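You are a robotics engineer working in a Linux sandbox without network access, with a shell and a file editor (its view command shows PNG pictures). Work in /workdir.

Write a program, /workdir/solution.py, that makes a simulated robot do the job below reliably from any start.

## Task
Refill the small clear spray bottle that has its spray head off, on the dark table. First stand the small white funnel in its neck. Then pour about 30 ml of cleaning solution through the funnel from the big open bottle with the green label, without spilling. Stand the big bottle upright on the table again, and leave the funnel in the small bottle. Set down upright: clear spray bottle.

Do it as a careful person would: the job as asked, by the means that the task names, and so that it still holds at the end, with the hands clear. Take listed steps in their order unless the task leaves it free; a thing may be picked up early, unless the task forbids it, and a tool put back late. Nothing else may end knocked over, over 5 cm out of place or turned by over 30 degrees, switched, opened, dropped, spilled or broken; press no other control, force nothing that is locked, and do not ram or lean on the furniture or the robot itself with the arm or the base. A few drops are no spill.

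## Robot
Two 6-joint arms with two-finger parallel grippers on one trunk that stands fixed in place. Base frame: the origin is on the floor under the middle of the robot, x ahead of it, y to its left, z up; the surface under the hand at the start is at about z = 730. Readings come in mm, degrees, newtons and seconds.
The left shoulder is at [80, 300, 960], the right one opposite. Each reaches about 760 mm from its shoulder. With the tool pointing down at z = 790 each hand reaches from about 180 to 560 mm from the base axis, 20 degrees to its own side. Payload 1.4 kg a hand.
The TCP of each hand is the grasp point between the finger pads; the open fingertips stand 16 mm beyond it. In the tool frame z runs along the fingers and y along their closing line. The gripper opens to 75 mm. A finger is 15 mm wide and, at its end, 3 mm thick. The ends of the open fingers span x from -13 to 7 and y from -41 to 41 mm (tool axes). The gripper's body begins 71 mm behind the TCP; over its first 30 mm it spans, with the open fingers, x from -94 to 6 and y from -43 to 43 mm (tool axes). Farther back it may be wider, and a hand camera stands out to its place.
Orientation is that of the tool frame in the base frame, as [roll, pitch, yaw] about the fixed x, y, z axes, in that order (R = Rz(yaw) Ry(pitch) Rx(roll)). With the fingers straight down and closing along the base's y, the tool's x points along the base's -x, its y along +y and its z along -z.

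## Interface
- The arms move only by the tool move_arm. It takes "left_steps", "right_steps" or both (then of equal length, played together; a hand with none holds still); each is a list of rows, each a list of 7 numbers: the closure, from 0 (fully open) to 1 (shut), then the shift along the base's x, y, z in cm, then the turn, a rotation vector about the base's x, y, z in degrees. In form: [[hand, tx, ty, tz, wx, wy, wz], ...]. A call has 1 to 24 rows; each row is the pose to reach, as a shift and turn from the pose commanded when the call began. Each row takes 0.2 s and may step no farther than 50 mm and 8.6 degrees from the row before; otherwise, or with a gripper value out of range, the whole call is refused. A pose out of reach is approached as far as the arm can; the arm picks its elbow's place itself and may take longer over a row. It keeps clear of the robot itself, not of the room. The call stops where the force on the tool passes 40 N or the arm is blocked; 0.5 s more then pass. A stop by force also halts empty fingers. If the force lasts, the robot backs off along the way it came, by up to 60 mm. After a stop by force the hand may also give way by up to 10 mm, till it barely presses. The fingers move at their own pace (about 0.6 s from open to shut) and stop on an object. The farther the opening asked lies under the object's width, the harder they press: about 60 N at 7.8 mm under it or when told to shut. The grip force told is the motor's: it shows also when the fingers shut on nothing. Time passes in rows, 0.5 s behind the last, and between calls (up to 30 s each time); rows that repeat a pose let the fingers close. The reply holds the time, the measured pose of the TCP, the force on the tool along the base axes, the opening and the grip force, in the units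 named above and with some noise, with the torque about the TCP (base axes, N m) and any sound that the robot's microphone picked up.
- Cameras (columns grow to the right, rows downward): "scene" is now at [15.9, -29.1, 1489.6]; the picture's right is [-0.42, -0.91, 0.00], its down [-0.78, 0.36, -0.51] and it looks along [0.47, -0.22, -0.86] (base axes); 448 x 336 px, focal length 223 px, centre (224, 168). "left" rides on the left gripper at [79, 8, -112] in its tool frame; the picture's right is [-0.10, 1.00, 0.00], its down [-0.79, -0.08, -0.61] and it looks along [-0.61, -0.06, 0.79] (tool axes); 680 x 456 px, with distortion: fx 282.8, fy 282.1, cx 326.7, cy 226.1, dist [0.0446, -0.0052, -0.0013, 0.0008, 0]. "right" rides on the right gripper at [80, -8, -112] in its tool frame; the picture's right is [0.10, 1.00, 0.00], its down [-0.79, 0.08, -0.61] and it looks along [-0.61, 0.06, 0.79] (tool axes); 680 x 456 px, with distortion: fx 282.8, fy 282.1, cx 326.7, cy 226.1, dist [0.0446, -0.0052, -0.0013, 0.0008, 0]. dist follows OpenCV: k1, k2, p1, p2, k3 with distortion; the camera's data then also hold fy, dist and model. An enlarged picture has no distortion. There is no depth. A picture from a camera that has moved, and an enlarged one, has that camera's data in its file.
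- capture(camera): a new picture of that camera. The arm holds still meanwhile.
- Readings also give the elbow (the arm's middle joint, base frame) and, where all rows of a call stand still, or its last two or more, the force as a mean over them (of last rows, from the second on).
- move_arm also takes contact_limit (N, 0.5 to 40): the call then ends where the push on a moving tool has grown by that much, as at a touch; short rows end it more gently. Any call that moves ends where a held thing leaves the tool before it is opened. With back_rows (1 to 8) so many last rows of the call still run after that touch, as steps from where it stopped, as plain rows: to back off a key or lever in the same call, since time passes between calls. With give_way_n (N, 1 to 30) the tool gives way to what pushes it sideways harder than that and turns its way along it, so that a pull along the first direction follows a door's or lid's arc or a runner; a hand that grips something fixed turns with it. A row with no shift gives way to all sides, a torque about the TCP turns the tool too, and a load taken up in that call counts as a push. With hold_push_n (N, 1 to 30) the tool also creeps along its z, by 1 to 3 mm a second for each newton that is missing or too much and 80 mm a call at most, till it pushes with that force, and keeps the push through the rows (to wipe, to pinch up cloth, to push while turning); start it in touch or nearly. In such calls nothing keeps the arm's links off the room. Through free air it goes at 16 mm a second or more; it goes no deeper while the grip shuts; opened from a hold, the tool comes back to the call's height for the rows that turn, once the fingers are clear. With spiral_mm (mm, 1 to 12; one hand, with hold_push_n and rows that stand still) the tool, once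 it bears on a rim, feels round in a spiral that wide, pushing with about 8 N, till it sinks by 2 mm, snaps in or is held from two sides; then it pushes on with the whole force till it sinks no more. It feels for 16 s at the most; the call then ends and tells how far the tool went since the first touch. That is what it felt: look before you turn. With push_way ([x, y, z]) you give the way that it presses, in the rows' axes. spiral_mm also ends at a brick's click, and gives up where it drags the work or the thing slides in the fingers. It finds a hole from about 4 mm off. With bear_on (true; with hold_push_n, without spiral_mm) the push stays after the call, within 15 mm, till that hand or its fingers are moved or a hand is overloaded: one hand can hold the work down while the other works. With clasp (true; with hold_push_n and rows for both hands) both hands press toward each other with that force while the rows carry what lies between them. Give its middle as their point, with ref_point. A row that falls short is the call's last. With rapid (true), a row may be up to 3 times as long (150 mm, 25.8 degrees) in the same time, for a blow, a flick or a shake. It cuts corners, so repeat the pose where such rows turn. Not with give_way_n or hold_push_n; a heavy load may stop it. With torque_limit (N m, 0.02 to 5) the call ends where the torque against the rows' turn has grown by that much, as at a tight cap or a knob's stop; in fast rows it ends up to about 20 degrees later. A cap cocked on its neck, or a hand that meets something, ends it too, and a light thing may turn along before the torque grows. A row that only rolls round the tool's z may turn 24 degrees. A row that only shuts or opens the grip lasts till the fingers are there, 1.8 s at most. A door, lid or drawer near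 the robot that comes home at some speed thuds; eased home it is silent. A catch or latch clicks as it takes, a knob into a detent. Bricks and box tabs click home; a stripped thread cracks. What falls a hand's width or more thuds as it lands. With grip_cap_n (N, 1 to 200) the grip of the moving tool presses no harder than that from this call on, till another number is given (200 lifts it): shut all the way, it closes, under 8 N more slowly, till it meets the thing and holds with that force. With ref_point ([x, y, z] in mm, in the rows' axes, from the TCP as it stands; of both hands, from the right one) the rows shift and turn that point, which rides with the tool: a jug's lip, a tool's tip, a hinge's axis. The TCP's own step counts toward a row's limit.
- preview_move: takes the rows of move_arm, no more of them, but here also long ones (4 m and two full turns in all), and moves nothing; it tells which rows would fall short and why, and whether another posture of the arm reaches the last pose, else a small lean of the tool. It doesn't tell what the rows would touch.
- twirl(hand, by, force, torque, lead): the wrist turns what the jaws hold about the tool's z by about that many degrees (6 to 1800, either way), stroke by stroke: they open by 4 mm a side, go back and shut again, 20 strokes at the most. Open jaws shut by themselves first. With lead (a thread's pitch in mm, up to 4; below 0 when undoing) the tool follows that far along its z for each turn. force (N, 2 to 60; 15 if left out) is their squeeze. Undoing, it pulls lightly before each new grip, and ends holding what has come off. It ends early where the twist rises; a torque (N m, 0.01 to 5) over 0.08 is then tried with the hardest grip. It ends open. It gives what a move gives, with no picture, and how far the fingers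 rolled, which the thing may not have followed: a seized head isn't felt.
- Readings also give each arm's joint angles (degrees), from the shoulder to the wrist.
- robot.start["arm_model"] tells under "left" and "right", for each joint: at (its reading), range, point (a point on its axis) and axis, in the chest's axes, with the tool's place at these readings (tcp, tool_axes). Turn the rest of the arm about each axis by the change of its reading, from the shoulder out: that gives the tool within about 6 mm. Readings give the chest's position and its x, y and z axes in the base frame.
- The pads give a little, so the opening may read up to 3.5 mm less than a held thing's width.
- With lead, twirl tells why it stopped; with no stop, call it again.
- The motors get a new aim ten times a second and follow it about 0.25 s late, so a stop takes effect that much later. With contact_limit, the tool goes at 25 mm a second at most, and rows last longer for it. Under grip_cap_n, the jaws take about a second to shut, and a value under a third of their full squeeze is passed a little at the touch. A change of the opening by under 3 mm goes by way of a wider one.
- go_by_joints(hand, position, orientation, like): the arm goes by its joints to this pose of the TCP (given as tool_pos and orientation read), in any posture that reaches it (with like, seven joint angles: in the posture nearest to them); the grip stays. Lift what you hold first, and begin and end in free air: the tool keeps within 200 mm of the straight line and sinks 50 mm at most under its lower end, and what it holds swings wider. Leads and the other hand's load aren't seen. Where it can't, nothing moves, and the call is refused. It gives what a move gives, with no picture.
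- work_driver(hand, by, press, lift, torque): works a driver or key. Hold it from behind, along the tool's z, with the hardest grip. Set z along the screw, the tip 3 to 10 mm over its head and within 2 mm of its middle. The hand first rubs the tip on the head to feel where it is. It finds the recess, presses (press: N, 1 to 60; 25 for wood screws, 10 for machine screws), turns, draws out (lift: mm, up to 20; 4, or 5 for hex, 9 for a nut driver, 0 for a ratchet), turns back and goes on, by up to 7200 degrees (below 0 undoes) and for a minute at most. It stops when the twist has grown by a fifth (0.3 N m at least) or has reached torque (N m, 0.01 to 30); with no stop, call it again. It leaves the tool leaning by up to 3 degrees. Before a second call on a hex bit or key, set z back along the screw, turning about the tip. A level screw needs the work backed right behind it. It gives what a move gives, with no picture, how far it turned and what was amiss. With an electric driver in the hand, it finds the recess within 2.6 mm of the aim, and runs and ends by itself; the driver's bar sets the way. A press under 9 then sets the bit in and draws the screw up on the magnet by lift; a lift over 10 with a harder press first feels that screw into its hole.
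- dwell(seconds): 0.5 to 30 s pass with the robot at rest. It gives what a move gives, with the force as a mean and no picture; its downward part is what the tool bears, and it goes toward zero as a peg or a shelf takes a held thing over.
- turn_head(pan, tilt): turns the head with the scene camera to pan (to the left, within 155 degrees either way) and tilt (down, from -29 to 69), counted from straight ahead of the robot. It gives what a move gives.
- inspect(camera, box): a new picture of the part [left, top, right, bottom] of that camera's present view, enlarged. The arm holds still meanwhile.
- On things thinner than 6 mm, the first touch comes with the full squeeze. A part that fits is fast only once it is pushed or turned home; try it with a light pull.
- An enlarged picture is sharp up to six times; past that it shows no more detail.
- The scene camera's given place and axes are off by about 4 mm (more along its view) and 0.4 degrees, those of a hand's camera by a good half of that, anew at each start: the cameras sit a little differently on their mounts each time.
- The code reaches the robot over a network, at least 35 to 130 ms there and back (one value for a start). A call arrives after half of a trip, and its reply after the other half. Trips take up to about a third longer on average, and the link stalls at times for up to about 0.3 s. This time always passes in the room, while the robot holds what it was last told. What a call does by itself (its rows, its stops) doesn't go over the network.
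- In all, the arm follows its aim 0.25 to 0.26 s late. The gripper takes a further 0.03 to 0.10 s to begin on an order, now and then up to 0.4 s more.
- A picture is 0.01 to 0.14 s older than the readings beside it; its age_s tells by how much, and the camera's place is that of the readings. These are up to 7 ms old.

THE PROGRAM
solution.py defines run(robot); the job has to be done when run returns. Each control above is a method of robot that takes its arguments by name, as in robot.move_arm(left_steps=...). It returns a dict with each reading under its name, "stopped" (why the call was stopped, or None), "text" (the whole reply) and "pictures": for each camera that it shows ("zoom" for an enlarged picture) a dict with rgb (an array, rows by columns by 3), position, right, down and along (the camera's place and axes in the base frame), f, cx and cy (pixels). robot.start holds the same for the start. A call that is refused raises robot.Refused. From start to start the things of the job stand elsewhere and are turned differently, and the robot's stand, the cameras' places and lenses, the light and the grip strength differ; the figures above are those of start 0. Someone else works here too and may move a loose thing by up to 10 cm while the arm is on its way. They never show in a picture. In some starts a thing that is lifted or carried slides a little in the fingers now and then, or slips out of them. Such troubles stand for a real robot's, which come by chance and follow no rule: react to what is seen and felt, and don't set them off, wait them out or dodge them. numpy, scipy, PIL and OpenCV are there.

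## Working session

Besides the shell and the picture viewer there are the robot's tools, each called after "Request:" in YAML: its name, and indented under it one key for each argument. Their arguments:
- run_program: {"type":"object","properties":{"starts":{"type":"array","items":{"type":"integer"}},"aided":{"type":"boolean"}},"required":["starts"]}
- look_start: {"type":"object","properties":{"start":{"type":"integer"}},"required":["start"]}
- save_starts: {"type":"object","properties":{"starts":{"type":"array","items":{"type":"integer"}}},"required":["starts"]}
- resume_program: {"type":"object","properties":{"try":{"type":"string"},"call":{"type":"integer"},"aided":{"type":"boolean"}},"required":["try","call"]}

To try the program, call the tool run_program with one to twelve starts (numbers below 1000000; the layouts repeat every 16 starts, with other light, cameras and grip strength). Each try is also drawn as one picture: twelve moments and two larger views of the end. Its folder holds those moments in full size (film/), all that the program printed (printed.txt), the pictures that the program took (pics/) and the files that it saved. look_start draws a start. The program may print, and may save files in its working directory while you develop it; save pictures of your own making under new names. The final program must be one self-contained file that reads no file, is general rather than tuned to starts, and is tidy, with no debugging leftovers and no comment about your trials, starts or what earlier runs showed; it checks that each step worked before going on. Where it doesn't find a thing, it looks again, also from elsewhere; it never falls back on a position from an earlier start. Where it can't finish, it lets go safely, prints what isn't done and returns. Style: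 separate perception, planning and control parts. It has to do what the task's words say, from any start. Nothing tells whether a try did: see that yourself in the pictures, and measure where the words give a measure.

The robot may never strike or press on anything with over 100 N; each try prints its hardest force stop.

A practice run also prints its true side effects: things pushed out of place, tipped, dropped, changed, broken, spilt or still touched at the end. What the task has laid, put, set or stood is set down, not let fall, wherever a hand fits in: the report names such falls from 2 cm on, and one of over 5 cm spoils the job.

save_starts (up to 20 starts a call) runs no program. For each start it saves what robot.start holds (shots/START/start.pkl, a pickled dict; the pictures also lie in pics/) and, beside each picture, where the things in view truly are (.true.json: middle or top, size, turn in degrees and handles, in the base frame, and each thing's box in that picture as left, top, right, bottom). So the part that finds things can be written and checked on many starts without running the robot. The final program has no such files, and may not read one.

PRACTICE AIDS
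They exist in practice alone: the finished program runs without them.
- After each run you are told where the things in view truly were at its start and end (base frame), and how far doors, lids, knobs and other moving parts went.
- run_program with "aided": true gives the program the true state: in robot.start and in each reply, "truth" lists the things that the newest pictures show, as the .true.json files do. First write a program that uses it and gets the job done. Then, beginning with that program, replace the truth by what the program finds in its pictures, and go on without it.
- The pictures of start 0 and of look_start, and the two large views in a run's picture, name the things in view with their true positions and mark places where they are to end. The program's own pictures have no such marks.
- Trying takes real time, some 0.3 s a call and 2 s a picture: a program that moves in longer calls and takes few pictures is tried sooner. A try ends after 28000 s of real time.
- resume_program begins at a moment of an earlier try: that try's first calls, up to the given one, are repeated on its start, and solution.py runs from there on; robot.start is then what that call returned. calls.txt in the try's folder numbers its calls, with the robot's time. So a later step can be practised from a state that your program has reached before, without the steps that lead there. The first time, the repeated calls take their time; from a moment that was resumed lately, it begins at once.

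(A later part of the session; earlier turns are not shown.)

```bash
cd /workdir; cat src/g_job.py
```

```text
# ======================================================================================
# The job
# ======================================================================================

WANTED_ML, ENOUGH_ML = 30.0, 26.0
FLOW = 3.6  # ml a second; a thinner stream may run down the bottle's outside
THROW = 10.0  # by so much the lip is drawn back for a full stream
HEAD_SHARE = 0.3  # of the funnel's place for the pour, since a hand's camera points a little off
AFTERFLOW = 1.7  # seconds of flow that follow the last look, on average
FUNNEL_FORCE, BIG_FORCE = 12.0, 60.0
BIG_WEIGHT = 2.4
SPOUT_AIMS = (-0.7, -0.7, -2.0, 0.6, -3.0)  # ahead of the neck's middle; a hand that meets the rim yields forward
ATTEMPTS, REGRIPS = 20, 3


def trend(marks):
    """The rate and the latest value of a line through some (time, value) marks."""
    times, values = np.transpose(marks)
    return np.polyfit(times - times[-1], values, 1) if len(marks) > 1 else (0.0, values[0])


class Job:
    def __init__(self, robot):
        self.robot, self.rig = robot, Rig(robot)
        self.hands = self.rig.hands
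        self.table = self.room = self.scene = None
        self.shunned = ()
        self.least_gap = 6.0
        self.doubt = 38.0  # how far the head and a hand may disagree on a place
        self.regrips = 0
        self.poured = 0.0

    # ---- Looking round and getting about ----

    def raise_hands(self):
        for hand in self.hands.values():
            if hand.pose.p[2] < TABLE_Z + 220:
                hand.go(hand.pose.shifted(50 * UP), 150, learn=False)
            hand.follow(joint_line(hand.joints, park_posture(hand.arm))[1:], learn=False)

    def survey(self):
        """Finds the things of the job, and looks again from elsewhere as long as one is missing."""
        held = {hand.load.shape for hand in self.hands.values() if hand.load}
        shapes = (SMALL, BIG) if held else (FUNNEL, SMALL, READY, BIG)
        for count, (view, doubt) in enumerate(chain(self.head_views(), self.hand_views())):
            seen = read_scene(view, self.table, shapes, doubt)
            self.scene = self.scene.completed(seen) if count else seen
            if self.scene.missing() <= held:
                return
        raise Impasse("the funnel or a bottle can't be seen")

    def head_views(self):
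        corners = np.array([[x, y, z] for x in (150, 850) for y in (-450, 450) for z in (TABLE_Z, TABLE_Z + 160)])
        for pan, tilt in ((0, 69), (-30, 60), (30, 60)):
            overview = self.rig.turn_head(pan, tilt)
            if self.table is None:
                self.table = table_outline(overview)
                self.room = room_border(self.table, np.vstack([self.body(hand) for hand in self.hands.values()]))
            yield self.rig.head.panorama(corners, overview), 1.0

    def hand_views(self):
        for spot in (np.array([x, y, TABLE_Z]) for x in (300, 550) for y in (0, -260, 260)):
            plan = self.plan(plan_vantage, spot) if depth_inside(self.table, spot[:2]) > -80 else None
            if plan:
                hand = self.hands[plan[0]]
                self.travel(hand, plan[1].posture)
                view = hand.camera.zoom(np.vstack([circle(spot + height * UP, UP, 190, 8) for height in (0, 130)]))
                self.travel(hand, park_posture(hand.arm))
                yield view, 4.0

    def holder(self):
        return next((hand for hand in self.hands.values() if hand.load), None)

    def body(self, hand):
        return hand.arm.body(hand.joints, hand_balls(hand.opening))

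    def space(self, hand):
        space = Space(hand.arm, self.scene, self.room, self.body(self.rig.other(hand)), hand_balls(hand.opening),
                      shunned=self.shunned, least_gap=self.least_gap)
        if hand.load is None:
            return space
        return replace(space, scene=self.scene.without(hand.load.shape), held=thing_balls(hand.load.shape, hand.load.held))

    def plan(self, planner, *details):
        return planner({side: self.space(hand) for side, hand in self.hands.items()},
                       {side: hand.camera.mount.p for side, hand in self.hands.items()}, *details)

    def travel(self, hand, posture):
        level_axis = hand.load.held.axis if hand.load and hand.load.shape is BIG else None
        path = route(self.space(hand), hand.joints, posture, level_axis)
        if path is None:
            raise Trouble(f"the {hand.side} arm has no clear way")
        hand.follow(path[1:], 150 if level_axis is None else 100, learn=False)

    def parked(self, hand):
        return np.abs(hand.joints - park_posture(hand.arm)).max() < 4

    def calibrate(self, hand):
        for pitch in (33, 20):
            if not hand.camera.calibrated:
                self.travel(hand, park_posture(hand.arm, pitch))
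                hand.camera.calibrate()

    def sight(self, hand, shape, guess, reach):
        """Looks at a thing with a hand's camera. One that has been moved calls for a new plan."""
        known = self.scene.place_of(shape)
        as_seen = Pose(guess.foot, turn(turn_between(known.axis, guess.axis)))
        others = [(other, Place(place.foot - known.foot, place.axis).out_of(as_seen)) for other, place in self.scene.without(shape).things]
        place = hand.camera.sight(shape, guess, reach, others)
        if np.linalg.norm(place.foot[:2] - known.foot[:2]) > self.doubt:
            self.doubt += 8
            raise Trouble(f"the {shape.name} seems to have been moved")
        return place

    # ---- Taking and letting go ----

    def approach(self, hand, shape, pick, steps, within):
        """Brings the open fingers round a thing, going on to the next step only when in line with it."""
        self.calibrate(hand)
        hand.open_round(shape.width(pick.how.height))
        self.travel(hand, pick.posture)
        place, stage = self.sight(hand, shape, self.scene.place_of(shape), 40), 0
        for count in range(len(steps) + 6):
            hand.go(pick.how.pose(place, *steps[stage]), 70, learn=count > 0)
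            place = self.sight(hand, shape, place, 10)
            miss = np.abs(hand.pose.into(pick.how.pose(place, *steps[stage]).p))
            if stage + 1 == len(steps) and np.all(miss < np.array(within) * max(1 + 0.3 * (count - len(steps)), 1)):
                return place
            if stage + 1 < len(steps) and miss[1] < (9 if stage == 0 else 3.5) and miss.max() < 20:
                stage += 1
        raise Trouble(f"the fingers can't be brought round the {shape.name}")

    def grasp(self, hand, shape, place, pick, force, above):
        width = shape.width(pick.how.height)
        hand.load = Load(shape, place.into(hand.pose), width, place, above)
        hand.set_opening(width + 5, 2, force)
        hand.set_opening(width - 14, 6)
        hand.check_load(strict=shape is FUNNEL)

    def release(self, hand):
        width, hand.load = hand.load.width, None
        hand.open_round(width)

    def draw_back(self, hand):
        space = self.space(hand)
        if hand.pose.p[2] < TABLE_Z + 190 and space.gap(hand.joints[None])[0] < 40:
            hand.go(way_out(space, hand.pose) or hand.pose, 50, learn=False)

    def put_back(self, hand):
        load = hand.load
        while load.way_back:
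            hand.go(load.way_back[-1], 60, learn=False)
            load.way_back = load.way_back[:-1]
        if np.linalg.norm(hand.load_place().foot - load.origin.foot) > 45:
            if load.shape is BIG:
                hand.check_load(strict=False)
                yaw = tool_yaw(hand.arm.poses([load.above])[0])
                for move in plan_standing(self.space(hand), load.held, self.scene.place_of(BIG), yaw)[:1]:
                    self.move_origin(load, move)
            self.travel(hand, load.above)
        self.set_down(hand)

    def move_origin(self, load, move):
        load.origin, load.above = moved(load.origin, *move.how), move.posture
        self.scene = self.scene.including(load.shape, moved(self.scene.place_of(load.shape), *move.how))

    def set_down(self, hand):
        """Sets the held thing down on its origin and lets go."""
        load = hand.load
        for gap in (40, 10, -1):
            if gap < 0 or hand.check_load(strict=False).foot[2] > load.origin.foot[2] + gap:
                hand.go(hand.pose_for(Place(load.origin.foot + gap * UP, load.origin.axis)), 60 if gap > 0 else 20)
        load.weight = 0.0
        hand.go(hand.pose.shifted(-2 * UP), 20, learn=False)
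        self.release(hand)

    def clear(self, hand):
        """Stands the big bottle back if this hand holds it, and takes the hand out of the head's view."""
        if hand.load and not hand.holds():
            print(f"The {hand.load.shape.name} has slipped out of the fingers.")
            self.release(hand)
        if hand.load and hand.load.shape is BIG:
            self.put_back(hand)
        if not self.parked(hand):
            self.draw_back(hand)
            self.travel(hand, park_posture(hand.arm))
        if hand.load is None:
            hand.open_round(FULL_OPENING)

    def clear_hands(self):
        first, second = sorted(self.hands.values(), key=lambda hand: (hand.load is None, hand.pose.p[2]))
        with suppress(Trouble):  # the second hand may be in its way
            self.clear(first)
        self.clear(second)
        self.clear(first)

    # ---- The funnel ----

    def seat_funnel(self):
        hand = self.holder()
        if hand is None:
            plan = self.plan(plan_seating)
            if plan is None:
                return self.shift_funnel()
            hand = self.take_funnel(*plan[:2])
        seatings = plan_funnel_seating(self.space(hand), hand.camera.mount.p, hand.load.held)
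        hand.load.uses += 1
        if not seatings or hand.load.uses > 3 or hand.load.width < FUNNEL.radius:
            self.put_back(hand)
            raise Trouble("this grip can't bring the funnel to the spray bottle")
        self.insert_funnel(hand, self.face_neck(hand, seatings))
        self.scene = self.scene.without(FUNNEL, SMALL).including(READY, self.scene.place_of(SMALL))
        self.release(hand)

    def shift_funnel(self):
        plan = self.plan(plan_funnel_shift)
        if plan is None:
            raise Impasse("no hand can bring the funnel to the spray bottle")
        hand = self.take_funnel(*plan[:2])
        self.move_origin(hand.load, plan[2])
        self.put_back(hand)

    def take_funnel(self, side, pick):
        hand = self.hands[side]
        funnel = self.approach(hand, FUNNEL, pick, FUNNEL_APPROACH[1:], (2.5, 1.0, 2.5))
        self.grasp(hand, FUNNEL, funnel, pick, FUNNEL_FORCE, pick.posture)
        hand.go(hand.pose.shifted(20 * UP), 40, learn=False)
        hand.go(pick.how.pose(funnel, 50, 35), 90, learn=False)
        return hand

    def funnel_and_bottle(self, hand, small, reach, lean, strict=False):
        """The place of the held funnel and a sighting of the spray bottle below it, from one picture."""
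        view = hand.camera.zoom(np.vstack([FUNNEL.surface(hand.load_place()), SMALL.surface(small)]), 0.8 * reach + 3)
        funnel = hand.check_load(view, strict)
        FUNNEL.hide(view, funnel)
        return funnel, locate(view, SMALL, small, reach, lean)

    def face_neck(self, hand, seatings):
        """Goes above the spray bottle with a heading in which no glare lies behind it. Returns its place."""
        def look(seating):
            self.travel(hand, seating.posture)
            return self.funnel_and_bottle(hand, self.scene.place_of(SMALL), 40, 4.0, strict=True)[1]

        tried = []
        for seating in seatings:
            if len(tried) < 3 and all(angle_between(heading(seating.how), heading(other.how)) > 40 for other, _ in tried):
                tried.append((seating, look(seating)))
                if tried[-1][1].good and tried[-1][1].match > 0.84:
                    break
        seating, sighting = max(tried, key=lambda pair: pair[1].match)
        sighting = sighting if seating is tried[-1][0] else look(seating)
        if not sighting.good:
            raise Trouble("the spray bottle isn't where it was")
        return sighting.place

    def insert_funnel(self, hand, small):
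        """Lowers the held funnel's spout into the neck, aiming a little differently after each miss."""
        above = hand.pose_for(Place(small.at(SMALL.height + 20), small.axis))
        drift = hand.drift(above, small.axis)
        hand.go(above.shifted(drift), 45)
        small, ahead = Place(small.foot + drift, small.axis), unit(np.cross(hand.pose.R[:, 1], UP))
        for offset in SPOUT_AIMS:
            if self.thread_spout(hand, small, offset * ahead):
                return
            tip = upright_frame(small, SMALL.height).into(hand.load_place().foot)
            hand.go(hand.pose.shifted((14 - tip[2]) * small.axis), 20, learn=False)
        raise Trouble("the funnel won't go into the neck")

    def thread_spout(self, hand, small, offset):
        """Creeps down with a look after each step. Gives up where the hand stalls or the bottle yields."""
        heights, places = [], []
        for _ in range(30):
            funnel, sighting = self.funnel_and_bottle(hand, small, 8 if places else 14, 0.6)
            if sighting.seen < 0.1 or sighting.match < 0.5:
                return False
            small, mouth = sighting.place, upright_frame(sighting.place, SMALL.height)
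            tip = mouth.into(funnel.foot)
            heights, places = heights + [hand.pose.p[2]], places + [small]
            stalled = len(heights) > 2 and heights[-3] - heights[-1] < 1.0 and tip[2] < 7
            inside, to_seat = tip[2] < -3 and np.linalg.norm(tip[:2]) < 3.5, tip[2] + SMALL.height - SEAT
            if inside and to_seat < (12 if stalled else 4.5):
                return True
            yields = angle_between(small.axis, places[0].axis) > 1.6 or np.linalg.norm(mouth.p - places[-2:][0].at(SMALL.height)) > 2.3
            if stalled or (not inside and (tip[2] < -3 or (yields and tip[2] < 4))):
                return False
            miss = mouth.out([0, 0, tip[2]]) + (0 if inside else offset) - funnel.foot
            descent = min(7, to_seat - 1) if inside else np.clip(0.3 * tip[2], 2, 5)
            if not inside and tip[2] < 5 and np.linalg.norm(miss) > 2.6:
                if tip[2] < 1.5:
                    return False
                descent, heights = 0.0, []
            hand.creep(0.5 * miss - descent * small.axis)
        return False

    # ---- The pour ----

    def fill(self):
        plan = self.plan(plan_filling)
        if plan is None:
            raise Impasse("no hand can pour from the solution bottle")
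        side, pick, pour, lookout = plan
        hand = self.hands[side]
        watcher = self.rig.other(hand)
        self.calibrate(hand)
        self.travel(watcher, lookout.posture)
        ready = self.scene.place_of(READY)
        watched = watcher.camera.sight(READY, ready, 15 + 0.12 * np.linalg.norm(ready.foot - watcher.camera.frame().p))
        self.take_big(hand, pick)
        rim = self.bring_to_funnel(hand, pick, pour)
        self.pour(hand, pour.how, rim, self.gauge(watcher, watched))
        self.put_back(hand)

    def take_big(self, hand, pick):
        big = self.approach(hand, BIG, pick, BIG_APPROACH, (4.0, 1.5, 3.0))
        self.grasp(hand, BIG, big, pick, BIG_FORCE, pick.postures[-1])
        hand.load.weight = BIG_WEIGHT
        for pose, speed in zip(lifting(pick.how.pose(big), big.foot), (30, 70, 90)):
            hand.go(pose, speed)
        self.check_grip(hand, pick, strict=False)

    def check_grip(self, hand, pick, strict):
        """The held bottle's place. One that has slid till it hangs near its shoulder has to be taken afresh."""
        big = hand.check_load(strict=strict)
        if self.regrips < REGRIPS and (hand.pose.p - big.foot) @ big.axis > max(pick.how.height + 12, 92):
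            self.regrips += 1
            raise Slip("the solution bottle has slid in the fingers")
        return big

    def bring_to_funnel(self, hand, pick, pour):
        """Brings the bottle's lip over the funnel. Returns the funnel's rim as this hand finds it."""
        self.travel(hand, pour.posture)
        load, ready, reach = hand.load, self.scene.place_of(READY), 40
        for _ in range(3):
            big = self.check_grip(hand, pick, strict=True)
            view = hand.camera.zoom(READY.surface(ready), 0.8 * reach + 3)
            BIG.hide(view, big, 2.0)
            sighting = locate(view, READY, ready, reach)
            if not sighting.good:
                raise Trouble("the spray bottle isn't where it was")
            ready, reach = sighting.place, 10
            bottle, funnel = fit_apart(view, ready)
            rim = Pose(funnel.place.at(READY.height), upright_frame(bottle.place).R)
            peek = pour.how.peek(load.held, rim)
            if np.linalg.norm(peek.p - hand.pose.p) < 6:
                break
            hand.go(peek, 50)
        rim = rim.shifted(hand.drift(pour.how.pose(load.held, rim, 80), rim.R[:, 2]))
        rim = rim.shifted(HEAD_SHARE * np.clip(self.scene.place_of(READY).foot - rim.p, -18, 18) * [1, 1, 0])
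        for pose in pour.how.entry(load.held, rim):
            load.way_back += (hand.pose,)
            hand.go(pose, 60)
        self.check_grip(hand, pick, strict=False)
        return rim

    def gauge(self, watcher, watched):
        """A function that measures the spray bottle's content, which has to stand where it was watched."""
        ready = watcher.camera.sight(READY, watched, 10)
        if np.any(np.abs(watcher.camera.frame().into([ready.at(64), watched.at(64)]).T @ [1, -1]) > (6, 6, 20)):
            raise Trouble("the spray bottle has been moved")
        points = np.vstack([READY.surface(ready), ready.at(165)])
        first = watcher.camera.zoom(points, 8)
        gauge = Gauge(first, fit_apart(first, ready)[0].place, self.poured)
        return lambda: gauge.content(watcher.camera.zoom(points, 8))

    def pour(self, hand, pour, rim, content):
        """Pours in one go or more, and measures after each when the funnel has run dry."""
        tilt, steepest = 70.0, 86.0
        for _ in range(12):
            tilt = self.tip_over(hand, pour, rim, content, tilt, steepest)
            hand.go(pour.pose(hand.load.held, rim, tilt - 9), 150, learn=False)
            self.rig.wait(3.0)
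            self.poured = content() or self.poured
            if self.poured >= ENOUGH_ML:
                return
            hand.check_load(strict=False)
            tilt, steepest = max(tilt - 5.0, 68.0), np.clip(tilt + 1.0, steepest, 93.0)
        raise Impasse("too little runs out of the solution bottle")

    def tip_over(self, hand, pour, rim, content, tilt, steepest):
        """Tips the bottle on little by little, till the level and its rise tell that it is enough or the bottle slides."""
        before, marks = self.poured, [(self.rig.time, self.poured)]
        while True:
            rate, amount = trend(marks[-4:])
            if amount + AFTERFLOW * rate >= WANTED_ML or tilt >= steepest + (3 if rate > 1 else 0):
                return tilt
            tilt += np.clip(0.38 + 0.14 * (FLOW - rate), 0, 0.7) if self.poured > 0 else 1.0
            back = min(2 * (self.poured - before), THROW)
            hand.go(pour.pose(hand.load.held, rim, tilt, (-back, 0, 0)), 30, learn=tilt < 76)
            if hand.notice_slide():
                return tilt
            self.poured = max(self.poured, content())
            marks.append((self.rig.time, self.poured))

    # ---- The whole ----

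    def undone(self):
        """What is still to be done, as far as is known."""
        seated = self.scene is not None and self.scene.place_of(READY) is not None
        standing_up = self.scene is not None and self.scene.place_of(BIG) is not None and self.holder() is None
        checks = ((seated, "the funnel isn't seen in the spray bottle"),
                  (self.poured >= ENOUGH_ML, f"only {self.poured:.0f} ml have been poured"),
                  (standing_up, "the solution bottle isn't seen standing free on the table"))
        return [text for done, text in checks if not done]

    def next_step(self):
        """Looks round and does the next thing. Returns whether all is done."""
        if self.room is None:
            self.raise_hands()
        else:
            self.clear_hands()
        self.survey()
        if self.scene.place_of(READY) is None:
            self.seat_funnel()
        elif self.poured < ENOUGH_ML:
            self.fill()
        else:
            return True
        return False

    def let_go(self):
        hand = self.holder()
        if hand and hand.holds():
            self.put_back(hand)
        if self.room is not None:
            self.clear_hands()
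        return True

    def persist(self, action, attempts):
        """Repeats an action till it tells that it is through. Returns whether it got there."""
        while attempts > 0:
            try:
                if action():
                    return True
                attempts -= 1
            except (Trouble, self.robot.Refused) as trouble:
                print(f"Trouble: {trouble}.")
                attempts -= getattr(trouble, "attempts", 1)
                self.shunned += () if isinstance(trouble, Slip) else tuple(hand.pose for hand in self.hands.values())
                self.least_gap -= 4.0 * isinstance(trouble, Impasse)
        return False


def run(robot):
    job = Job(robot)
    if job.persist(job.next_step, ATTEMPTS):
        print(f"Done: the funnel stands in the spray bottle, which holds about {job.poured:.0f} ml.")
    else:
        job.persist(job.let_go, 3)
        print(f"Not done: {'; '.join(job.undone()) or 'the end could not be checked'}.")
```

```bash
cd /workdir; cat src/b_fit.py
```

```text
# ======================================================================================
# Perception
# ======================================================================================

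class View:
    """An enlarged (and so undistorted) picture with its camera."""

    def __init__(self, picture):
        self.rgb = np.asarray(picture["rgb"], np.float32)
        self.size = self.rgb.shape[1::-1]
        axes = np.array([picture["right"], picture["down"], picture["along"]], float).T
        self.frame = Pose(np.array(picture["position"], float), Rotation.from_matrix(axes).as_matrix())
        self.f = float(picture["f"])
        self.centre = np.array([picture["cx"], picture["cy"]], float) - 0.5
        self.hidden = np.zeros(self.rgb.shape[:2], np.uint8)
        self._tones = {}

    def project(self, points):
        local = self.frame.into(points)
        return self.centre + self.f * local[..., :2] / np.maximum(local[..., 2:], 1.0)

    def ray(self, pixels):
        flat = (np.asarray(pixels, float) - self.centre) / self.f
        return unit(np.concatenate([flat, np.ones_like(flat[..., :1])], -1) @ self.frame.R.T)

    def on_level(self, pixels, z):
        ray = self.ray(pixels)
        return self.frame.p + ray * ((z - self.frame.p[2]) / np.minimum(ray[..., 2:], -1e-3))

    def scale(self, point):
        """Pixels to the millimetre at a point."""
        return self.f / max(self.frame.into(point)[2], 1.0)

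    def hide(self, points, margin=0.0):
        """Marks the hull of some points as covered by something else."""
        local = self.frame.into(points)
        points = points[local[:, 2] > 15]
        if len(points) > 2:
            hull = cv2.convexHull(np.clip(self.project(points), -2e4, 2e4).astype(np.int32))
            cv2.fillConvexPoly(self.hidden, hull, 1)
            width = int(2 * margin * self.scale(points.mean(0)))
            if width > 0:
                cv2.polylines(self.hidden, [hull], True, 1, width)

    def hide_balls(self, centres, radii):
        for centre, radius in zip(centres, radii):
            way = centre - self.frame.p
            if self.frame.into(centre)[2] > radius + 15:
                self.hide(circle(centre, unit(way), radius, 16))

    def sees(self, pixels, border=2):
        inside = np.all((pixels >= border) & (pixels <= np.array(self.size) - 1 - border), -1)
        return inside & (sample(self.hidden, pixels, cv2.INTER_NEAREST) == 0)

    def tones(self, blur):
        """Log brightness and the green-to-red tint, in which the table is lowest."""
        if blur not in self._tones:
            logs = np.log(cv2.GaussianBlur(self.rgb, (0, 0), blur) + 12)
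            self._tones[blur] = np.dstack([logs @ np.float32([0.25, 0.65, 0.1]), logs[..., 1] - logs[..., 0]])
        return self._tones[blur]


def joined(tiles, overview):
    """One view from rows of views that lie edge to edge, each brought to the overview's exposure."""
    def exposed(tile):
        low, high = np.round(overview.project(tile.frame.p + tile.ray([(0, 0), tile.size]) * 1000)).astype(int).clip(0)
        return tile.rgb * np.median(overview.rgb[low[1]:high[1], low[0]:high[0]] + 1, (0, 1)) / np.median(tile.rgb + 1, (0, 1))

    view = tiles[0][0]
    view.rgb = np.vstack([np.hstack([exposed(tile) for tile in row]) for row in tiles]).astype(np.float32)
    view.size, view.hidden = view.rgb.shape[1::-1], np.zeros(view.rgb.shape[:2], np.uint8)
    return view


def sample(image, pixels, method=cv2.INTER_LINEAR):
    """Values of an image at an array of pixel places."""
    flat = np.asarray(pixels, np.float32).reshape(-1, 2)
    padded = np.pad(flat, ((0, 1024 - len(flat) % 1024), (0, 0))).reshape(-1, 1024, 2)
    values = cv2.remap(image, padded, None, method, borderMode=cv2.BORDER_REPLICATE)
    return values.reshape(-1, *image.shape[2:])[:len(flat)].reshape(np.shape(pixels)[:-1] + image.shape[2:])


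def circle(centre, axis, radius, count):
    first, second = across(axis)
    angles = np.linspace(0, 2 * np.pi, count, endpoint=False)[:, None]
    return centre + radius * (np.cos(angles) * first + np.sin(angles) * second)


def bottle_profile(radius, heel, shoulder, neck_radius, neck_foot):
    """(radius, height) along a bottle's body: round heel, straight wall, round shoulder."""
    angles = np.radians(np.linspace(0, 90, 9))
    foot = np.c_[radius - heel + heel * np.sin(angles), heel - heel * np.cos(angles)][::2]
    top = np.c_[neck_radius + (radius - neck_radius) * np.cos(angles), shoulder + (neck_foot - shoulder) * np.sin(angles)]
    return np.vstack([foot, top])


class Shape:
    """A round thing as convex parts from its foot up; seen from above, a part hides those below it.

    A part is a profile of (radius, height) and the rings that show on it from above.
    A ring with a radius below zero is lighter outside than inside. Edges below the lowest height are left out.
    """

    def __init__(self, name, *parts, lowest=-1.0):
        self.name, self.lowest = name, lowest
        self.parts = [(np.array(profile, float), rings) for profile, rings in parts]
        self.profile = np.vstack([profile for profile, _ in self.parts])
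        self.radius, self.height = self.profile.max(0)

    def width(self, height):
        return 2 * np.interp(height, self.profile[:, 1], self.profile[:, 0])

    def surface(self, place, profile=None, count=12):
        profile = self.profile if profile is None else np.asarray(profile, float)
        spokes = circle(0, place.axis, 1, count)
        return (place.foot + profile[:, None, :1] * spokes + profile[:, None, 1:] * place.axis).reshape(-1, 3)

    def loop(self, view, place, profile):
        """The closed border of a convex piece in a view, as points and as pixels."""
        points = self.surface(place, profile, 72)
        pixels = view.project(points)
        hull = cv2.convexHull(pixels.astype(np.float32), returnPoints=False)[:, 0]
        return points[np.r_[hull, hull[0]]], pixels[np.r_[hull, hull[0]]]

    def outline(self, view, place, count=160):
        """Points of the edges that the thing shows in a view, with their outward normals there."""
        borders = [self.loop(view, place, profile) for profile, _ in self.parts]
        loops = [(index, None, *border) for index, border in enumerate(borders)]
        loops += [(index, ring, *self.loop(view, place, [ring])) for index, (_, rings) in enumerate(self.parts)
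                  for ring in rings if (view.frame.p - place.foot) @ place.axis > ring[1]]
        step = sum(np.linalg.norm(np.diff(loop[3], axis=0), axis=1).sum() for loop in loops) / count
        margin = 0.5 * view.scale(place.foot)
        all_points, all_normals = [], []
        for index, ring, points, pixels in loops:
            sides = np.diff(pixels, axis=0)
            run = np.r_[0, np.cumsum(np.linalg.norm(sides, axis=1))]
            marks = np.arange(0, run[-1], max(step, 1e-3))
            side = np.searchsorted(run, marks, "right") - 1
            part = ((marks - run[side]) / np.maximum(run[side + 1] - run[side], 1e-9))[:, None]
            spots = points[side] * (1 - part) + points[side + 1] * part
            normals = unit(sides[side][:, ::-1] * [1, -1]) * (np.sign(ring[0]) if ring else 1)
            keep = np.abs(depth_inside(borders[index][1], view.project(spots))) > (margin if ring else -1)
            keep &= (spots - place.foot) @ place.axis > self.lowest
            for _, border in borders[index + 1:]:
                keep &= depth_inside(border, view.project(spots)) < -margin
            all_points.append(spots[keep])
            all_normals.append(normals[keep])
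        return np.vstack(all_points), np.vstack(all_normals)

    def hide(self, view, place, margin=1.0):
        for profile, _ in self.parts:
            view.hide(self.surface(place, profile, 24), margin)


def hide_nearer(view, things, place):
    """Marks as covered those of some (shape, place) that are nearer to the camera than a place."""
    for shape, other in things:
        if np.linalg.norm(other.foot - view.frame.p) < np.linalg.norm(place.foot - view.frame.p):
            shape.hide(view, other, 2.0)


def depth_inside(border, points):
    """How far flat points lie inside a closed convex border (below zero outside)."""
    normals = unit(np.diff(border, axis=0)[:, ::-1] * [1, -1])
    return np.min(np.sum(border[:-1] * normals, 1) - points @ normals.T, axis=-1)


SEAT = 68.0  # height of the funnel's tip in the spray bottle
SMALL_BODY = (bottle_profile(19.15, 5, 68, 8.7, 80), [(18.2, 1.2), (-14.9, 1.0)])
CONE = np.array([(5.8, 24), (25.7, 53.2), (26.15, 60)])

FUNNEL = Shape("funnel", ([(5.2, 0), (5.8, 24)], []), (CONE, [(26.3, 60)]))
SMALL = Shape("spray bottle", SMALL_BODY, ([(9.9, 80.7), (9.1, 91.5), (8.7, 94)], []))
READY = Shape("spray bottle with the funnel", SMALL_BODY, (CONE + [0, SEAT], [(26.3, 60 + SEAT)]))
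READY_BOTTLE, READY_FUNNEL = Shape("bottle's body", READY.parts[0]), Shape("funnel's cone", READY.parts[1])
FILLED_BOTTLE = Shape("filled bottle's body", (SMALL_BODY[0], []))  # liquid hides the rings of the foot
BIG = Shape("solution bottle", (bottle_profile(32, 5.7, 118.2, 10.5, 139.5), []), ([(11.9, 140.5), (11, 153), (10.35, 155.5)], []))
BIG_SIDES = Shape("solution bottle's sides", *BIG.parts, lowest=5.0)  # the foot is easily taken for the liquid's edge
LABEL = (15.5, 66.5)  # between these heights the solution bottle is green
CAPPED = Shape("capped bottle", (bottle_profile(16, 3, 69, 8.5, 78), [(15, 1.5)]), ([(10.5, 80), (10.5, 93), (5.5, 113)], []))


class Fingertips:
    """The outer edges of both fingers as the hand's own camera sees them, to be fitted like a shape."""

    name, height = "fingertips", 0.0
    EDGE = [(1.7, 16.0), (2.7, 14.6), (3.5, 11.8), (5.0, 3.2), (7.4, -10.0)]

    def __init__(self, tool, opening):
        edge = np.array(self.EDGE)
        marks = np.interp(np.arange(30), [0, 4, 8, 18, 29], np.arange(5))
        y, z = (np.interp(marks, np.arange(5), column) for column in edge.T)
        self.points = np.vstack([tool.out(np.c_[np.full(30, 5.0), side * (opening / 2 + y), z]) for side in (-1, 1)])
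        self.place = Place(self.points.mean(0), UP)

    def outline(self, view, place, count=None):
        points = self.points + place.foot - self.place.foot
        edges = view.project(points).reshape(2, -1, 2)
        normals = unit(np.gradient(edges, axis=1)[..., ::-1] * [1, -1])
        inward = np.sign(np.sum(normals[:, -1] * (edges[::-1, -1] - edges[:, -1]), 1))
        return points, (normals * inward[:, None, None]).reshape(-1, 2)


def edge_strength(tones, slope, blur):
    """How much a change of tones, per pixel outward, looks like a thing's border: 0 to 1.

    The things are lighter than the table and darker than the walls.
    """
    bright, tint = -slope[..., 0] * blur, -slope[..., 1] * blur
    step = np.maximum(bright, -bright * np.clip(2 * tones[..., 0] - 8.9, 0.5, 1.2)) + 1.5 * np.clip(tint, -0.005, 0.03)
    step = np.maximum(step, 0)
    return step ** 2 / (step ** 2 + 0.045 ** 2), step


EDGE_WAYS = np.array([heading(yaw)[:2] for yaw in range(0, 360, 20)], np.float32)
UNSEEN = 0.3


def edge_maps(view, shrink, spread):
    """For each way that a border may face, how much each pixel of a shrunk view looks like one."""
    tones = cv2.resize(view.tones(0.8 / shrink), None, fx=shrink, fy=shrink, interpolation=cv2.INTER_AREA)
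    slopes = np.stack(np.gradient(tones, axis=(1, 0)), -1)
    free = cv2.resize(view.hidden, tones.shape[1::-1], interpolation=cv2.INTER_NEAREST) == 0
    maps = [cv2.dilate(edge_strength(tones, slopes @ way, 1.0)[0], np.ones((spread, spread))) for way in EDGE_WAYS]
    return np.where(free, maps, np.float32(UNSEEN))


def search(view, shape, guess, reach, distances=(1.0,)):
    """Slides a thing's outline over a view, up to reach from a guess. Returns a place for each distance, the best first."""
    middle = guess.at(shape.height / 2)
    shrink = min(1.0, 1.1 / view.scale(middle))
    span = int(reach * view.scale(middle) * shrink) + 1
    maps = np.pad(edge_maps(view, shrink, 2), ((0, 0), (2 * span,) * 2, (2 * span,) * 2), constant_values=UNSEEN)
    found = []
    for distance in distances:
        place = Place(guess.foot + (distance - 1) * (middle - view.frame.p), guess.axis)
        points, normals = shape.outline(view, place, 110)
        pixels = np.round((view.project(points) + 0.5) * shrink).astype(int) + span
        total = np.zeros((2 * span + 1, 2 * span + 1), np.float32)
        for (u, v), way in zip(pixels, np.argmax(normals @ EDGE_WAYS.T, 1)):
            window = maps[way, max(v, 0):v + 2 * span + 1, max(u, 0):u + 2 * span + 1]
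            total += window if window.shape == total.shape and min(u, v) >= 0 else UNSEEN
        v, u = np.unravel_index(np.argmax(total), total.shape)
        shift = np.array([u - span, v - span, 0]) / shrink / view.scale(place.at(shape.height / 2))
        found.append((total[v, u] / len(points), Place(place.foot + view.frame.R @ shift, guess.axis)))
    return [place for _, place in sorted(found, key=lambda pair: -pair[0])]


@dataclass
class Sighting:
    """A fitted place, the share of the outline in sight and the share of that found as edges."""
    place: Place
    seen: float
    match: float

    @property
    def good(self):
        return self.seen > 0.25 and self.match > 0.5

    def will_do(self, shape):
        """Good enough for a thing whose place is nearly known; the solution bottle's clear top hardly shows."""
        return self.seen > 0.25 and self.match > (0.38 if shape is BIG else 0.5)

    @property
    def weight(self):
        """The match, marked down where much is hidden."""
        return self.match * min(self.seen + 0.3, 1)


def locate(view, shape, guess, reach, lean=4.0):
    """Finds a thing that lies within reach of a guess and leans from it by about so much at most."""
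    count = int(reach / np.linalg.norm(guess.at(shape.height / 2) - view.frame.p) / 0.035)
    first, *others = search(view, shape, guess, reach, 1 + 0.03 * np.arange(-count, count + 1))
    sightings = []
    for start, loose in ((first, 2.0), (first, 5.0), (guess, 4.0), *((other, 4.0) for other in others)):
        if len(sightings) < 3 or max(sighting.match for sighting in sightings) < 0.75:
            sightings.append(fit(view, shape, start, guess, max(reach / 2, 5), lean, loose))
    return judged(view, shape, max(sightings, key=lambda sighting: sighting.match))


def fit_apart(view, ready):
    """Sightings of the spray bottle and of the funnel, which may lean in its neck, from their common place."""
    hidden, view.hidden = view.hidden, view.hidden.copy()
    funnel = fit(view, READY_FUNNEL, ready, ready, 3, 5, loose=3.0)
    READY_FUNNEL.hide(view, funnel.place)
    bottle = fit(view, READY_BOTTLE, ready, ready, 3, 2, loose=1.5)
    if bottle.match < 0.75:
        bottle = fit(view, FILLED_BOTTLE, ready, ready, 3, 2, loose=1.5)
    view.hidden = hidden
    return bottle, funnel


def near_side(view, place, heights):
    """Pixels on the solution bottle's near side, a row for each height."""
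    near = unit(np.cross(np.cross(place.axis, view.frame.p - place.foot), place.axis))
    spokes = turn(np.arange(-66, 67, 2)[:, None] * place.axis) @ near
    return view.project(place.foot + BIG.radius * spokes + heights[:, None, None] * place.axis)


def coloured(view, place):
    """Whether the solution bottle's green label or yellow liquid shows at a place, unlike in an empty glass."""
    def tint(rgb):
        return np.log(rgb + 8) @ [-1, 2, -1]

    pixels = near_side(view, place, np.arange(5, 90, 3))
    return np.mean(view.sees(pixels) & (tint(sample(view.rgb, pixels)) > np.median(tint(view.rgb[::8, ::8])) + 0.08)) > 0.08


def label_slide(view, place):
    """How far along its axis the solution bottle's green label shows from where a place has it."""
    pixels = near_side(view, place, np.arange(LABEL[0] - 30, LABEL[1] + 30, 0.5))
    tint, seen = view.tones(0.8)[..., 1], view.sees(pixels)
    green = seen & (sample(tint, pixels) > np.percentile(tint[::8, ::8], 40) + 0.16)
    columns = green.mean(0) > 0.08
    if columns.sum() < 3:
        return 0.0
    votes = np.minimum(green[:, columns].sum(1), 2) - 0.7 * (seen[:, columns].mean(1) > 0.7)
    slides = np.arange(-30, 30.1, 0.5)
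    return slides[np.argmax(np.convolve(votes, np.ones(int(2 * np.ptp(LABEL))), "valid") - 0.04 * np.abs(slides))]


def by_label(view, place):
    """The solution bottle's place as its label alone tells it, if that has clearly slid along the axis."""
    slide = label_slide(view, place)
    slide += label_slide(view, Place(place.at(slide), place.axis))
    return Place(place.at(slide), place.axis) if abs(slide) > 10 else place


def fit_held(view, shape, guess, shift_sd, tilt_sd, loose):
    """A sighting of a thing in the fingers. There the solution bottle's ends hardly show, but its label does."""
    if shape is not BIG:
        return fit(view, shape, guess, guess, shift_sd, tilt_sd, loose)
    for _ in range(2):
        sighting = fit(view, BIG_SIDES, guess, guess, shift_sd, tilt_sd, loose)
        slide = label_slide(view, sighting.place)
        guess = Place(sighting.place.at(slide), sighting.place.axis)
        if abs(slide) < 3:
            break
    return replace(sighting, place=guess)


def likeliest_hold(sightings, before, pads):
    """The best of some sightings of a held thing, which turns between the pads sooner than it shifts across them."""
    def score(sighting):
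        shift = sighting.place.at((pads - before.foot) @ before.axis) - before.foot
        in_sight = min(sighting.seen / max(sightings[0].seen, 1e-3), 1)
        return sighting.match * in_sight - 0.025 * np.linalg.norm(np.cross(shift, before.axis))

    return max(sightings, key=score)


def judged(view, shape, sighting):
    """A sighting whose match allows for a funnel that leans in the neck, but not for one that is missing."""
    if shape is not READY:
        return sighting
    bottle, funnel = fit_apart(view, sighting.place)
    match = max(sighting.match, (bottle.match + funnel.match) / 2)
    return replace(sighting, match=min(match, funnel.match + 0.2) if funnel.seen > 0.25 else match)


def fit(view, shape, start, prior, shift_sd, tilt_sd, loose=2.5):
    """Moves a thing's outline from start onto the edges of a view, held weakly to a prior place."""
    place = start
    stiffness = 1 / np.r_[np.broadcast_to(shift_sd, 3), np.radians([tilt_sd] * 3)] ** 2
    scale = view.scale(start.at(shape.height / 2))
    seen = match = 0.0
    for width in np.r_[np.geomspace(max(loose * scale, 1.5), 1.0, 9), 0.8, 0.8]:
        points, normals = shape.outline(view, place)
        pixels = view.project(points)
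        keep = view.sees(pixels)
        seen = keep.mean()
        if keep.sum() < 15:
            return Sighting(place, seen, 0.0)
        points, normals, pixels = points[keep], normals[keep], pixels[keep]
        offsets, strength = edges_along(view, pixels, normals, width)
        likely = strength * np.exp(-0.5 * (offsets / width) ** 2)
        chosen = np.argmax(likely, 1)[:, None]
        miss = np.take_along_axis(offsets, chosen, 1)[:, 0]
        weight = np.take_along_axis(likely, chosen, 1)[:, 0]
        match = float(np.mean(np.max(np.minimum(2 * strength, 1) * (np.abs(offsets) < max(1.0, 0.35 * scale)), 1)))
        local = view.frame.into(points)
        pull = np.c_[normals, -np.sum(normals * local[:, :2], 1) / local[:, 2]] * (view.f / local[:, 2:])
        pull = pull @ view.frame.R.T
        middle = place.at(shape.height / 2)
        jacobian = np.c_[pull, np.cross(points - middle, pull)]
        weight = weight / (1.5 * width) ** 2
        back = np.r_[prior.at(shape.height / 2) - middle, np.cross(place.axis, prior.axis)]
        step = np.linalg.solve((jacobian.T * weight) @ jacobian + np.diag(stiffness),
                               jacobian.T @ (weight * miss) + stiffness * back)
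        axis = turn(np.degrees(step[3:])) @ place.axis
        place = Place(middle + step[:3] - axis * shape.height / 2, axis)
    return Sighting(place, float(seen), match)


def edges_along(view, pixels, normals, width):
    """Edges on lines through pixels along normals: their offsets and strengths (0 between edges)."""
    blur = 0.8 if width < 3 else 1.6
    steps = np.arange(-np.ceil(2.5 * width) - 2, np.ceil(2.5 * width) + 3)
    sideways = normals[:, ::-1] * [1, -1]
    lines = pixels[:, None] + steps[:, None] * normals[:, None]
    tones = sum(sample(view.tones(blur), lines + side * sideways[:, None]) for side in (-1.5, 0, 1.5)) / 3
    strength, step = edge_strength(tones, np.gradient(tones, axis=1), blur + 0.4)
    step = step * np.exp(tones[..., 0])
    before, here, after = step[:, :-2], step[:, 1:-1], step[:, 2:]
    peak = (here >= before) & (here > after) & view.sees(lines[:, 1:-1], 0)
    offsets = steps[1:-1] + np.clip(0.5 * (before - after) / np.minimum(before - 2 * here + after, -1e-9), -0.5, 0.5)
    return offsets, strength[:, 1:-1] * peak
```

```bash
cd /workdir; cat dev/t88.py; echo -----; cat dev/t87.py; echo ----; cat dev/tail.py; cat dev/ed.py; cat dev/vis.py | head -80
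```

```text
exec(open('/workdir/dev/vis.py').read())
import re
jumps=[]; labs=[]
for d in [d for a in sys.argv[1:] for d in sorted(glob.glob('/workdir/runs/'+a))]:
    if not os.path.exists(d+'/log.pkl'): continue
    L=pickle.load(open(d+'/log.pkl','rb')); last=None; k=0
    for l in open(d+'/log.txt'):
        if ' plan ' in l: last=None; k=0
        if ' sight ' in l and 'solution bottle' in l:
            foot,ax=[np.array(x.split(),float) for x in re.findall(r'\[([-\d. ]+)\]',l)[:2]]
            F=L['fits'][int(l.split()[2][1:])-1]; v=getview(L,F['view'],F['hidden']); g=Place(foot,unit(np.r_[np.radians(ax),1]))
            s=label_slide(v,g); s+=label_slide(v,Place(g.at(s),g.axis)); labs.append(s)
            j=0 if last is None else foot[2]-last; jumps.append(j); last=foot[2]
            if abs(j)>5 or abs(s)>5: print(d[-12:],'look',k,'v%d jump %.1f label %.1f z %.0f'%(F['view'],j,s,foot[2]))
            k+=1
print(len(jumps),np.percentile(jumps,[1,10,50,90,99]),np.percentile(labs,[1,10,50,90,99]))
-----
import glob,re,sys,os,numpy as np
o=[]
for d in [d for a in sys.argv[1:] for d in sorted(glob.glob('/workdir/runs/'+a))]:
    if not os.path.exists(d+'/log.txt'): continue
    H=None
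    for l in open(d+'/log.txt'):
        if ' plan ' in l and 'Pour' in l: H=re.search(r'pitch=(\d+), height=(\d+)',l).groups()
        if H and ' held ' in l and 'B[' in l:
            v=[np.array(x.split(),float) for x in re.findall(r'\[([-\d. ]+)\]',l)[:3]]
            h=78-v[0]@np.radians(v[1]); o.append((round(h-int(H[1])),H,d[-12:],l.split()[0],'z believed %.0f'%v[2][2])); H=None
o.sort(); print(len(o),np.percentile([x[0] for x in o],[10,50,90])); [print(x) for x in o[:6]+o[-9:]]
----


# ---- dev instrumentation ----
import pickle as _pk, time as _time, traceback as _tb, json as _json
np.set_printoptions(suppress=True,precision=1,linewidth=200)
_EXTRA=[]; _FITS=[]; _CALLS=[]; _TRUTH={}; _NOW=[0.0]; _VIEWS=[]
def _pack(view):
    if not hasattr(view,'_id'):
        view._id=len(_VIEWS)
        _VIEWS.append(dict(jpg=cv2.imencode('.jpg',view.rgb[:,:,::-1].astype('u1'),[cv2.IMWRITE_JPEG_QUALITY,96,cv2.IMWRITE_JPEG_SAMPLING_FACTOR,cv2.IMWRITE_JPEG_SAMPLING_FACTOR_444])[1],p=view.frame.p,R=view.frame.R,f=view.f,centre=view.centre,call=len(_CALLS),t=_NOW[0],cam=_CALLS[-1][1].get('camera') if _CALLS else None))
    _VIEWS[view._id]['hidden']=cv2.imencode('.png',view.hidden)[1]
    return view._id
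_fit=fit
def fit(view,shape,start,prior,*a,**k):
    r=_fit(view,shape,start,prior,*a,**k)
    _FITS.append(dict(view=_pack(view),hidden=cv2.imencode('.png',view.hidden)[1],shape=shape.name,tips=getattr(shape,'points',None),start=(start.foot,start.axis),prior=(prior.foot,prior.axis),a=a,k=k,foot=r.place.foot,axis=r.place.axis,seen=r.seen,match=r.match,truth=dict(_TRUTH)))
    return r
_masked=Rig.masked
def _z(self,*a,**k):
    v=_masked(self,*a,**k); _pack(v); return v
Rig.masked=_z
class _Proxy:
    def __init__(s,r): s._r=r; s.start=r.start; s.Refused=r.Refused; s._see(r.start)
    def _see(s,r):
        _NOW[0]=r.get('t',_NOW[0])
        for t in r.get('truth',[]): _TRUTH[t['name']]=t
    def __getattr__(s,n):
        def call(**k):
            r=getattr(s._r,n)(**k); s._see(r)
            _CALLS.append((n,k,{a:b for a,b in r.items() if a!='pictures'}))
            extra=[l for l in r['text'].split('\n') if not l.startswith(('left_','right_','chest','head','t:','taken')) and 'joints allow' not in l and 'times; it has' not in l]
            if extra or r['stopped']: print('   [%d %s]'%(len(_CALLS),n),r['stopped'],extra)
            return r
        return call
_LOG=[]; _print=print
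def print(*a): _LOG.append(' '.join(map(str,a))); _print(*a)
def dbg(*a): _LOG.append(' '.join(map(str,['%5.1f #%d f%d v%d'%(_NOW[0],len(_CALLS),len(_FITS),len(_VIEWS))]+[round(float(x),2) if isinstance(x,(float,np.floating)) else x for x in a])))
def truth(n):
    t=_TRUTH.get({'F':'small white funnel','S':'white-topped spray bottle','B':'solution bottle'}[n]); return t and {k:v for k,v in t.items() if k not in('name','size')}
def _tr(n):
    t=truth(n); return '' if not t else '%s%s t%d'%(n,[int(x) for x in t['centre']],t['tilt'])
def _wrap(cls,name,after):
    f=getattr(cls,name)
    def g(self,*a,**k):
        r=f(self,*a,**k); after(self,r,*a,**k); return r
    setattr(cls,name,g)
def _pl(p): return '%s %s'%(p.foot,np.degrees(p.axis[:2]))
def _sm(): return 's%.2f m%.2f'%(_FITS[-1]['seen'],max(f['match'] for f in _FITS[-3:]))+(' (rigid %.2f cone %.2f body %.2f)'%tuple(f['match'] for f in _FITS[-3:]) if "bottle's body" in _FITS[-1]['shape'] else '')
_K={'funnel':'F','solution bottle':'B'}
_wrap(Job,'survey',lambda s,r: dbg('survey',[(a.name,b.foot[:2].round().tolist()) for a,b in s.scene.things]))
_wrap(Camera,'sight',lambda s,r,shape,*a: dbg('sight',s.name,shape.name,_pl(r),_sm(),_tr(_K.get(shape.name,'S'))))
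_wrap(Hand,"check_load",lambda s,r,*a,**k: dbg('held',s.load.held.at(57 if s.load.shape is FUNNEL else 78),np.degrees(s.load.held.axis),_sm(),'open',s.opening,s.grip_force,'| at',r.at(s.load.shape.height/2),'t%.1f'%angle_between(r.axis,UP),_tr(_K[s.load.shape.name])))
_wrap(Job,"funnel_and_bottle",lambda s,r,*a,**k: dbg('tip',upright_frame(r[1].place,94).into(r[0].foot),'a%.1f'%(upright_frame(r[1].place,94).into(r[0].foot)@unit(np.cross(a[0].pose.R[:,1],UP))),'small',_pl(r[1].place),_sm(),_tr('S')))
_wrap(Hand,'go',lambda s,r,pose,*a,**k: np.linalg.norm(s.pose.p-pose.p)>7 and dbg('   go err',s.pose.p-pose.p,turn_vector(s.pose.R@pose.R.T)))
_wrap(Gauge,'level',lambda s,r,v: dbg('level',r,_tr('B')))
_wrap(Job,'bring_to_funnel',lambda s,r,h,k,p: dbg('rim',r.p,np.degrees(r.R[:2,2]),_tr('F'),'centre-rim',h.load_place().at(78)-r.p))
_wrap(HandCamera,'calibrate',lambda s,r: dbg('calibrate',s.calibrated,s.mount.p,_sm()))
_wrap(Job,'travel',lambda s,r,h,q: dbg('travel',h.side,h.pose.p,'lag',h.joints-q))
def _how(c):
    if not isinstance(c,Choice): return c
    return '%.0f %s'%(c.score,str(c.how if not isinstance(c.how,tuple) else c.how[2:] or c.how).replace('np.int64',''))
_wrap(Job,'plan',lambda s,r,f,*a: dbg('plan',r and [_how(c) for c in r]))
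_wrap(Job,'move_origin',lambda s,r,l,m: dbg('move origin','%.0f'%m.score,m.how))
class _Replay:
    """Serves the first calls from an earlier try's log (for resume_program)."""
    def __init__(s,r,run,n):
        import glob
        d='/workdir/runs/'+run; L=_pk.load(open(d+'/log.pkl','rb'))
        def pic(f): p=_json.load(open(f[:-4]+'.json')); p['rgb']=cv2.imread(f)[:,:,::-1]; return p
        s._r=r; s.Refused=r.Refused; s.start=dict(L['start'],pictures={c:pic(d+'/pics/000_%s.png'%c) for c in('left','right','scene')})
        s._calls=L['calls'][:n]; s._pics=sorted(glob.glob(d+'/pics/*_zoom.png')); s._pic=pic; s._aims={}
    def __getattr__(s,n):
        if not s._calls: return getattr(s._r,n)
        def call(**k):
            name,kk,r=s._calls.pop(0); assert name==n,(name,n,len(s._calls)); r=dict(r,pictures={})
            if n=='inspect': r['pictures']['zoom']=s._pic(s._pics.pop(0))
            for side,h in _RIG[0].hands.items():
                a=s._aims.setdefault(side,h.aim)
                if side+'_steps' in kk:
                    row=kk[side+'_steps'][-1]; s._aims[side]=Pose(a.p+10*np.array(row[1:4]),turn(row[4:])@a.R)
                if not s._calls:
                    assert n=='inspect'
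                    print('replayed; aim off by',np.linalg.norm(h.aim.p-s._aims[side].p).round(2)); h.aim=s._aims[side]
            return r
        return call
_RIG=[]; _wrap(Rig,'__init__',lambda s,r,*a: _RIG.append(s))
def _resume(robot,run,n):
    """Starts afresh from the moment after call n of an earlier try (hands empty)."""
    d='/workdir/runs/'+run; L=_pk.load(open(d+'/log.pkl','rb'))
    def pic(f): p=_json.load(open(f[:-4]+'.json')); p['rgb']=cv2.imread(f)[:,:,::-1]; return p
    now=robot.start; robot.start=dict(L['start'],pictures={c:pic(d+'/pics/000_%s.png'%c) for c in('left','right','scene')})
    init=Rig.__init__
    def again(s,r):
        init(s,r)
        for name,k,reply in L['calls'][:n]:
            if 'left_tool_pos' in reply: s.take(reply)
            for side,h in s.hands.items():
                if side+'_steps' in k:
                    row=k[side+'_steps'][-1]; h.aim=Pose(h.aim.p+10*np.array(row[1:4]),turn(row[4:])@h.aim.R); h.closure=row[0]
        s.take(now)
        for h in s.hands.values(): h.command=h.arm.solve([h.aim],h.joints)[0][0]; print('aim off',h.aim.p-h.pose.p)
    Rig.__init__=again
_run=run
def run(robot):
    t0=_time.time()
    if 'REPLAY' in globals(): robot=_Replay(robot,*REPLAY)
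    if 'RESUME' in globals(): _resume(robot,*RESUME)
    try: _run(_Proxy(robot))
    except SystemError: pass
    except Exception: print(_tb.format_exc())
    _pk.dump(dict(extra=_EXTRA,fits=_FITS,views=_VIEWS,calls=_CALLS,truth=_TRUTH,start={a:b for a,b in robot.start.items() if a!='pictures'}),open('log.pkl','wb'))
    open('log.txt','w').write('\n'.join(_LOG)+'\n')
    print('real %.0f cpu %.0f'%(_time.time()-t0,_time.process_time()))
def sub(f,a,b,n=1):
    f=f if '/' in f else __import__('glob').glob('/workdir/src/%s_*.py'%f)[0]
    s=open(f).read(); assert a in s,(f,a); open(f,'w').write(s.replace(a,b) if n==0 else s.replace(a,b,n))
def cut(f,a,b,new):
    f=f if '/' in f else __import__('glob').glob('/workdir/src/%s_*.py'%f)[0]
    s=open(f).read(); i=s.index(a); j=s.index(b,i) if b else len(s); open(f,'w').write(s[:i]+new+s[j:])
import json,pickle,glob,os,sys,time
exec(''.join(open(f).read() for f in sorted(glob.glob('/workdir/src/[a-y]_*.py'))))
np.set_printoptions(suppress=True,precision=2,linewidth=200)
def loadpic(f):
    p=json.load(open(f[:-4]+'.json')); p['rgb']=cv2.imread(f)[:,:,::-1]; return p
def draw(view,items,gain=1.6,label=''):
    im=np.clip(view.rgb[:,:,::-1]*gain,0,255).astype('u1').copy()
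    im[view.hidden>0]=im[view.hidden>0]//2+np.uint8([40,0,0])
    for shape,place,col in items:
        P,N=shape.outline(view,place)
        for u in view.project(P):
            if np.abs(u).max()<3000: cv2.circle(im,(int(u[0]*16),int(u[1]*16)),14,col,-1,cv2.LINE_AA,4)
    cv2.putText(im,label,(3,14),0,0.5,(0,255,255),1)
    return im
def mont(ims,cols,w=600,out='/workdir/dev/m.png'):
    h=int(max(i.shape[0]*w/i.shape[1] for i in ims)); r=[]
    for i in ims:
        i=cv2.resize(i,(w,int(i.shape[0]*w/i.shape[1])),interpolation=cv2.INTER_AREA if i.shape[1]>w else cv2.INTER_CUBIC); r.append(np.pad(i,((0,h-i.shape[0]),(0,0),(0,0))))
    while len(r)%cols: r.append(np.zeros_like(r[0]))
    cv2.imwrite(out,np.vstack([np.hstack(r[i:i+cols]) for i in range(0,len(r),cols)]))
SH={s.name:s for s in list(globals().values()) if isinstance(s,Shape)}
def loadlog(run):
    a=str(run).split(':'); d=glob.glob(f'/workdir/runs/{int(a[0]):03d}_start'+(a[1] if a[1:] else '*'))[0]; return pickle.load(open(d+'/log.pkl','rb'))
def getview(L,i,hidden=None):
    d=L['views'][i]; R=d['R']
    v=View(dict(rgb=cv2.imdecode(d['jpg'],1)[:,:,::-1],position=d['p'],right=R[:,0],down=R[:,1],along=R[:,2],f=d['f'],cx=d['centre'][0]+.5,cy=d['centre'][1]+.5))
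    v.hidden=cv2.imdecode(d['hidden'] if hidden is None else hidden,0); return v
def fitshape(F):
    if F['shape']=='fingertips':
        s=Fingertips.__new__(Fingertips); s.points=F['tips']; s.place=Place(s.points.mean(0),UP); return s
    return SH[F['shape']]
def showfits(L,idx,gain=1.5):
    ims=[]
    for i in idx:
        F=L['fits'][i]; v=getview(L,F['view'],F['hidden'])
        ims.append(draw(v,[(fitshape(F),Place(F['foot'],F['axis']),(0,0,255))],gain,'f%d v%d t%.0f seen %.2f match %.2f'%(i,F['view'],L['views'][F['view']]['t'],F['seen'],F['match'])))
    return ims
```

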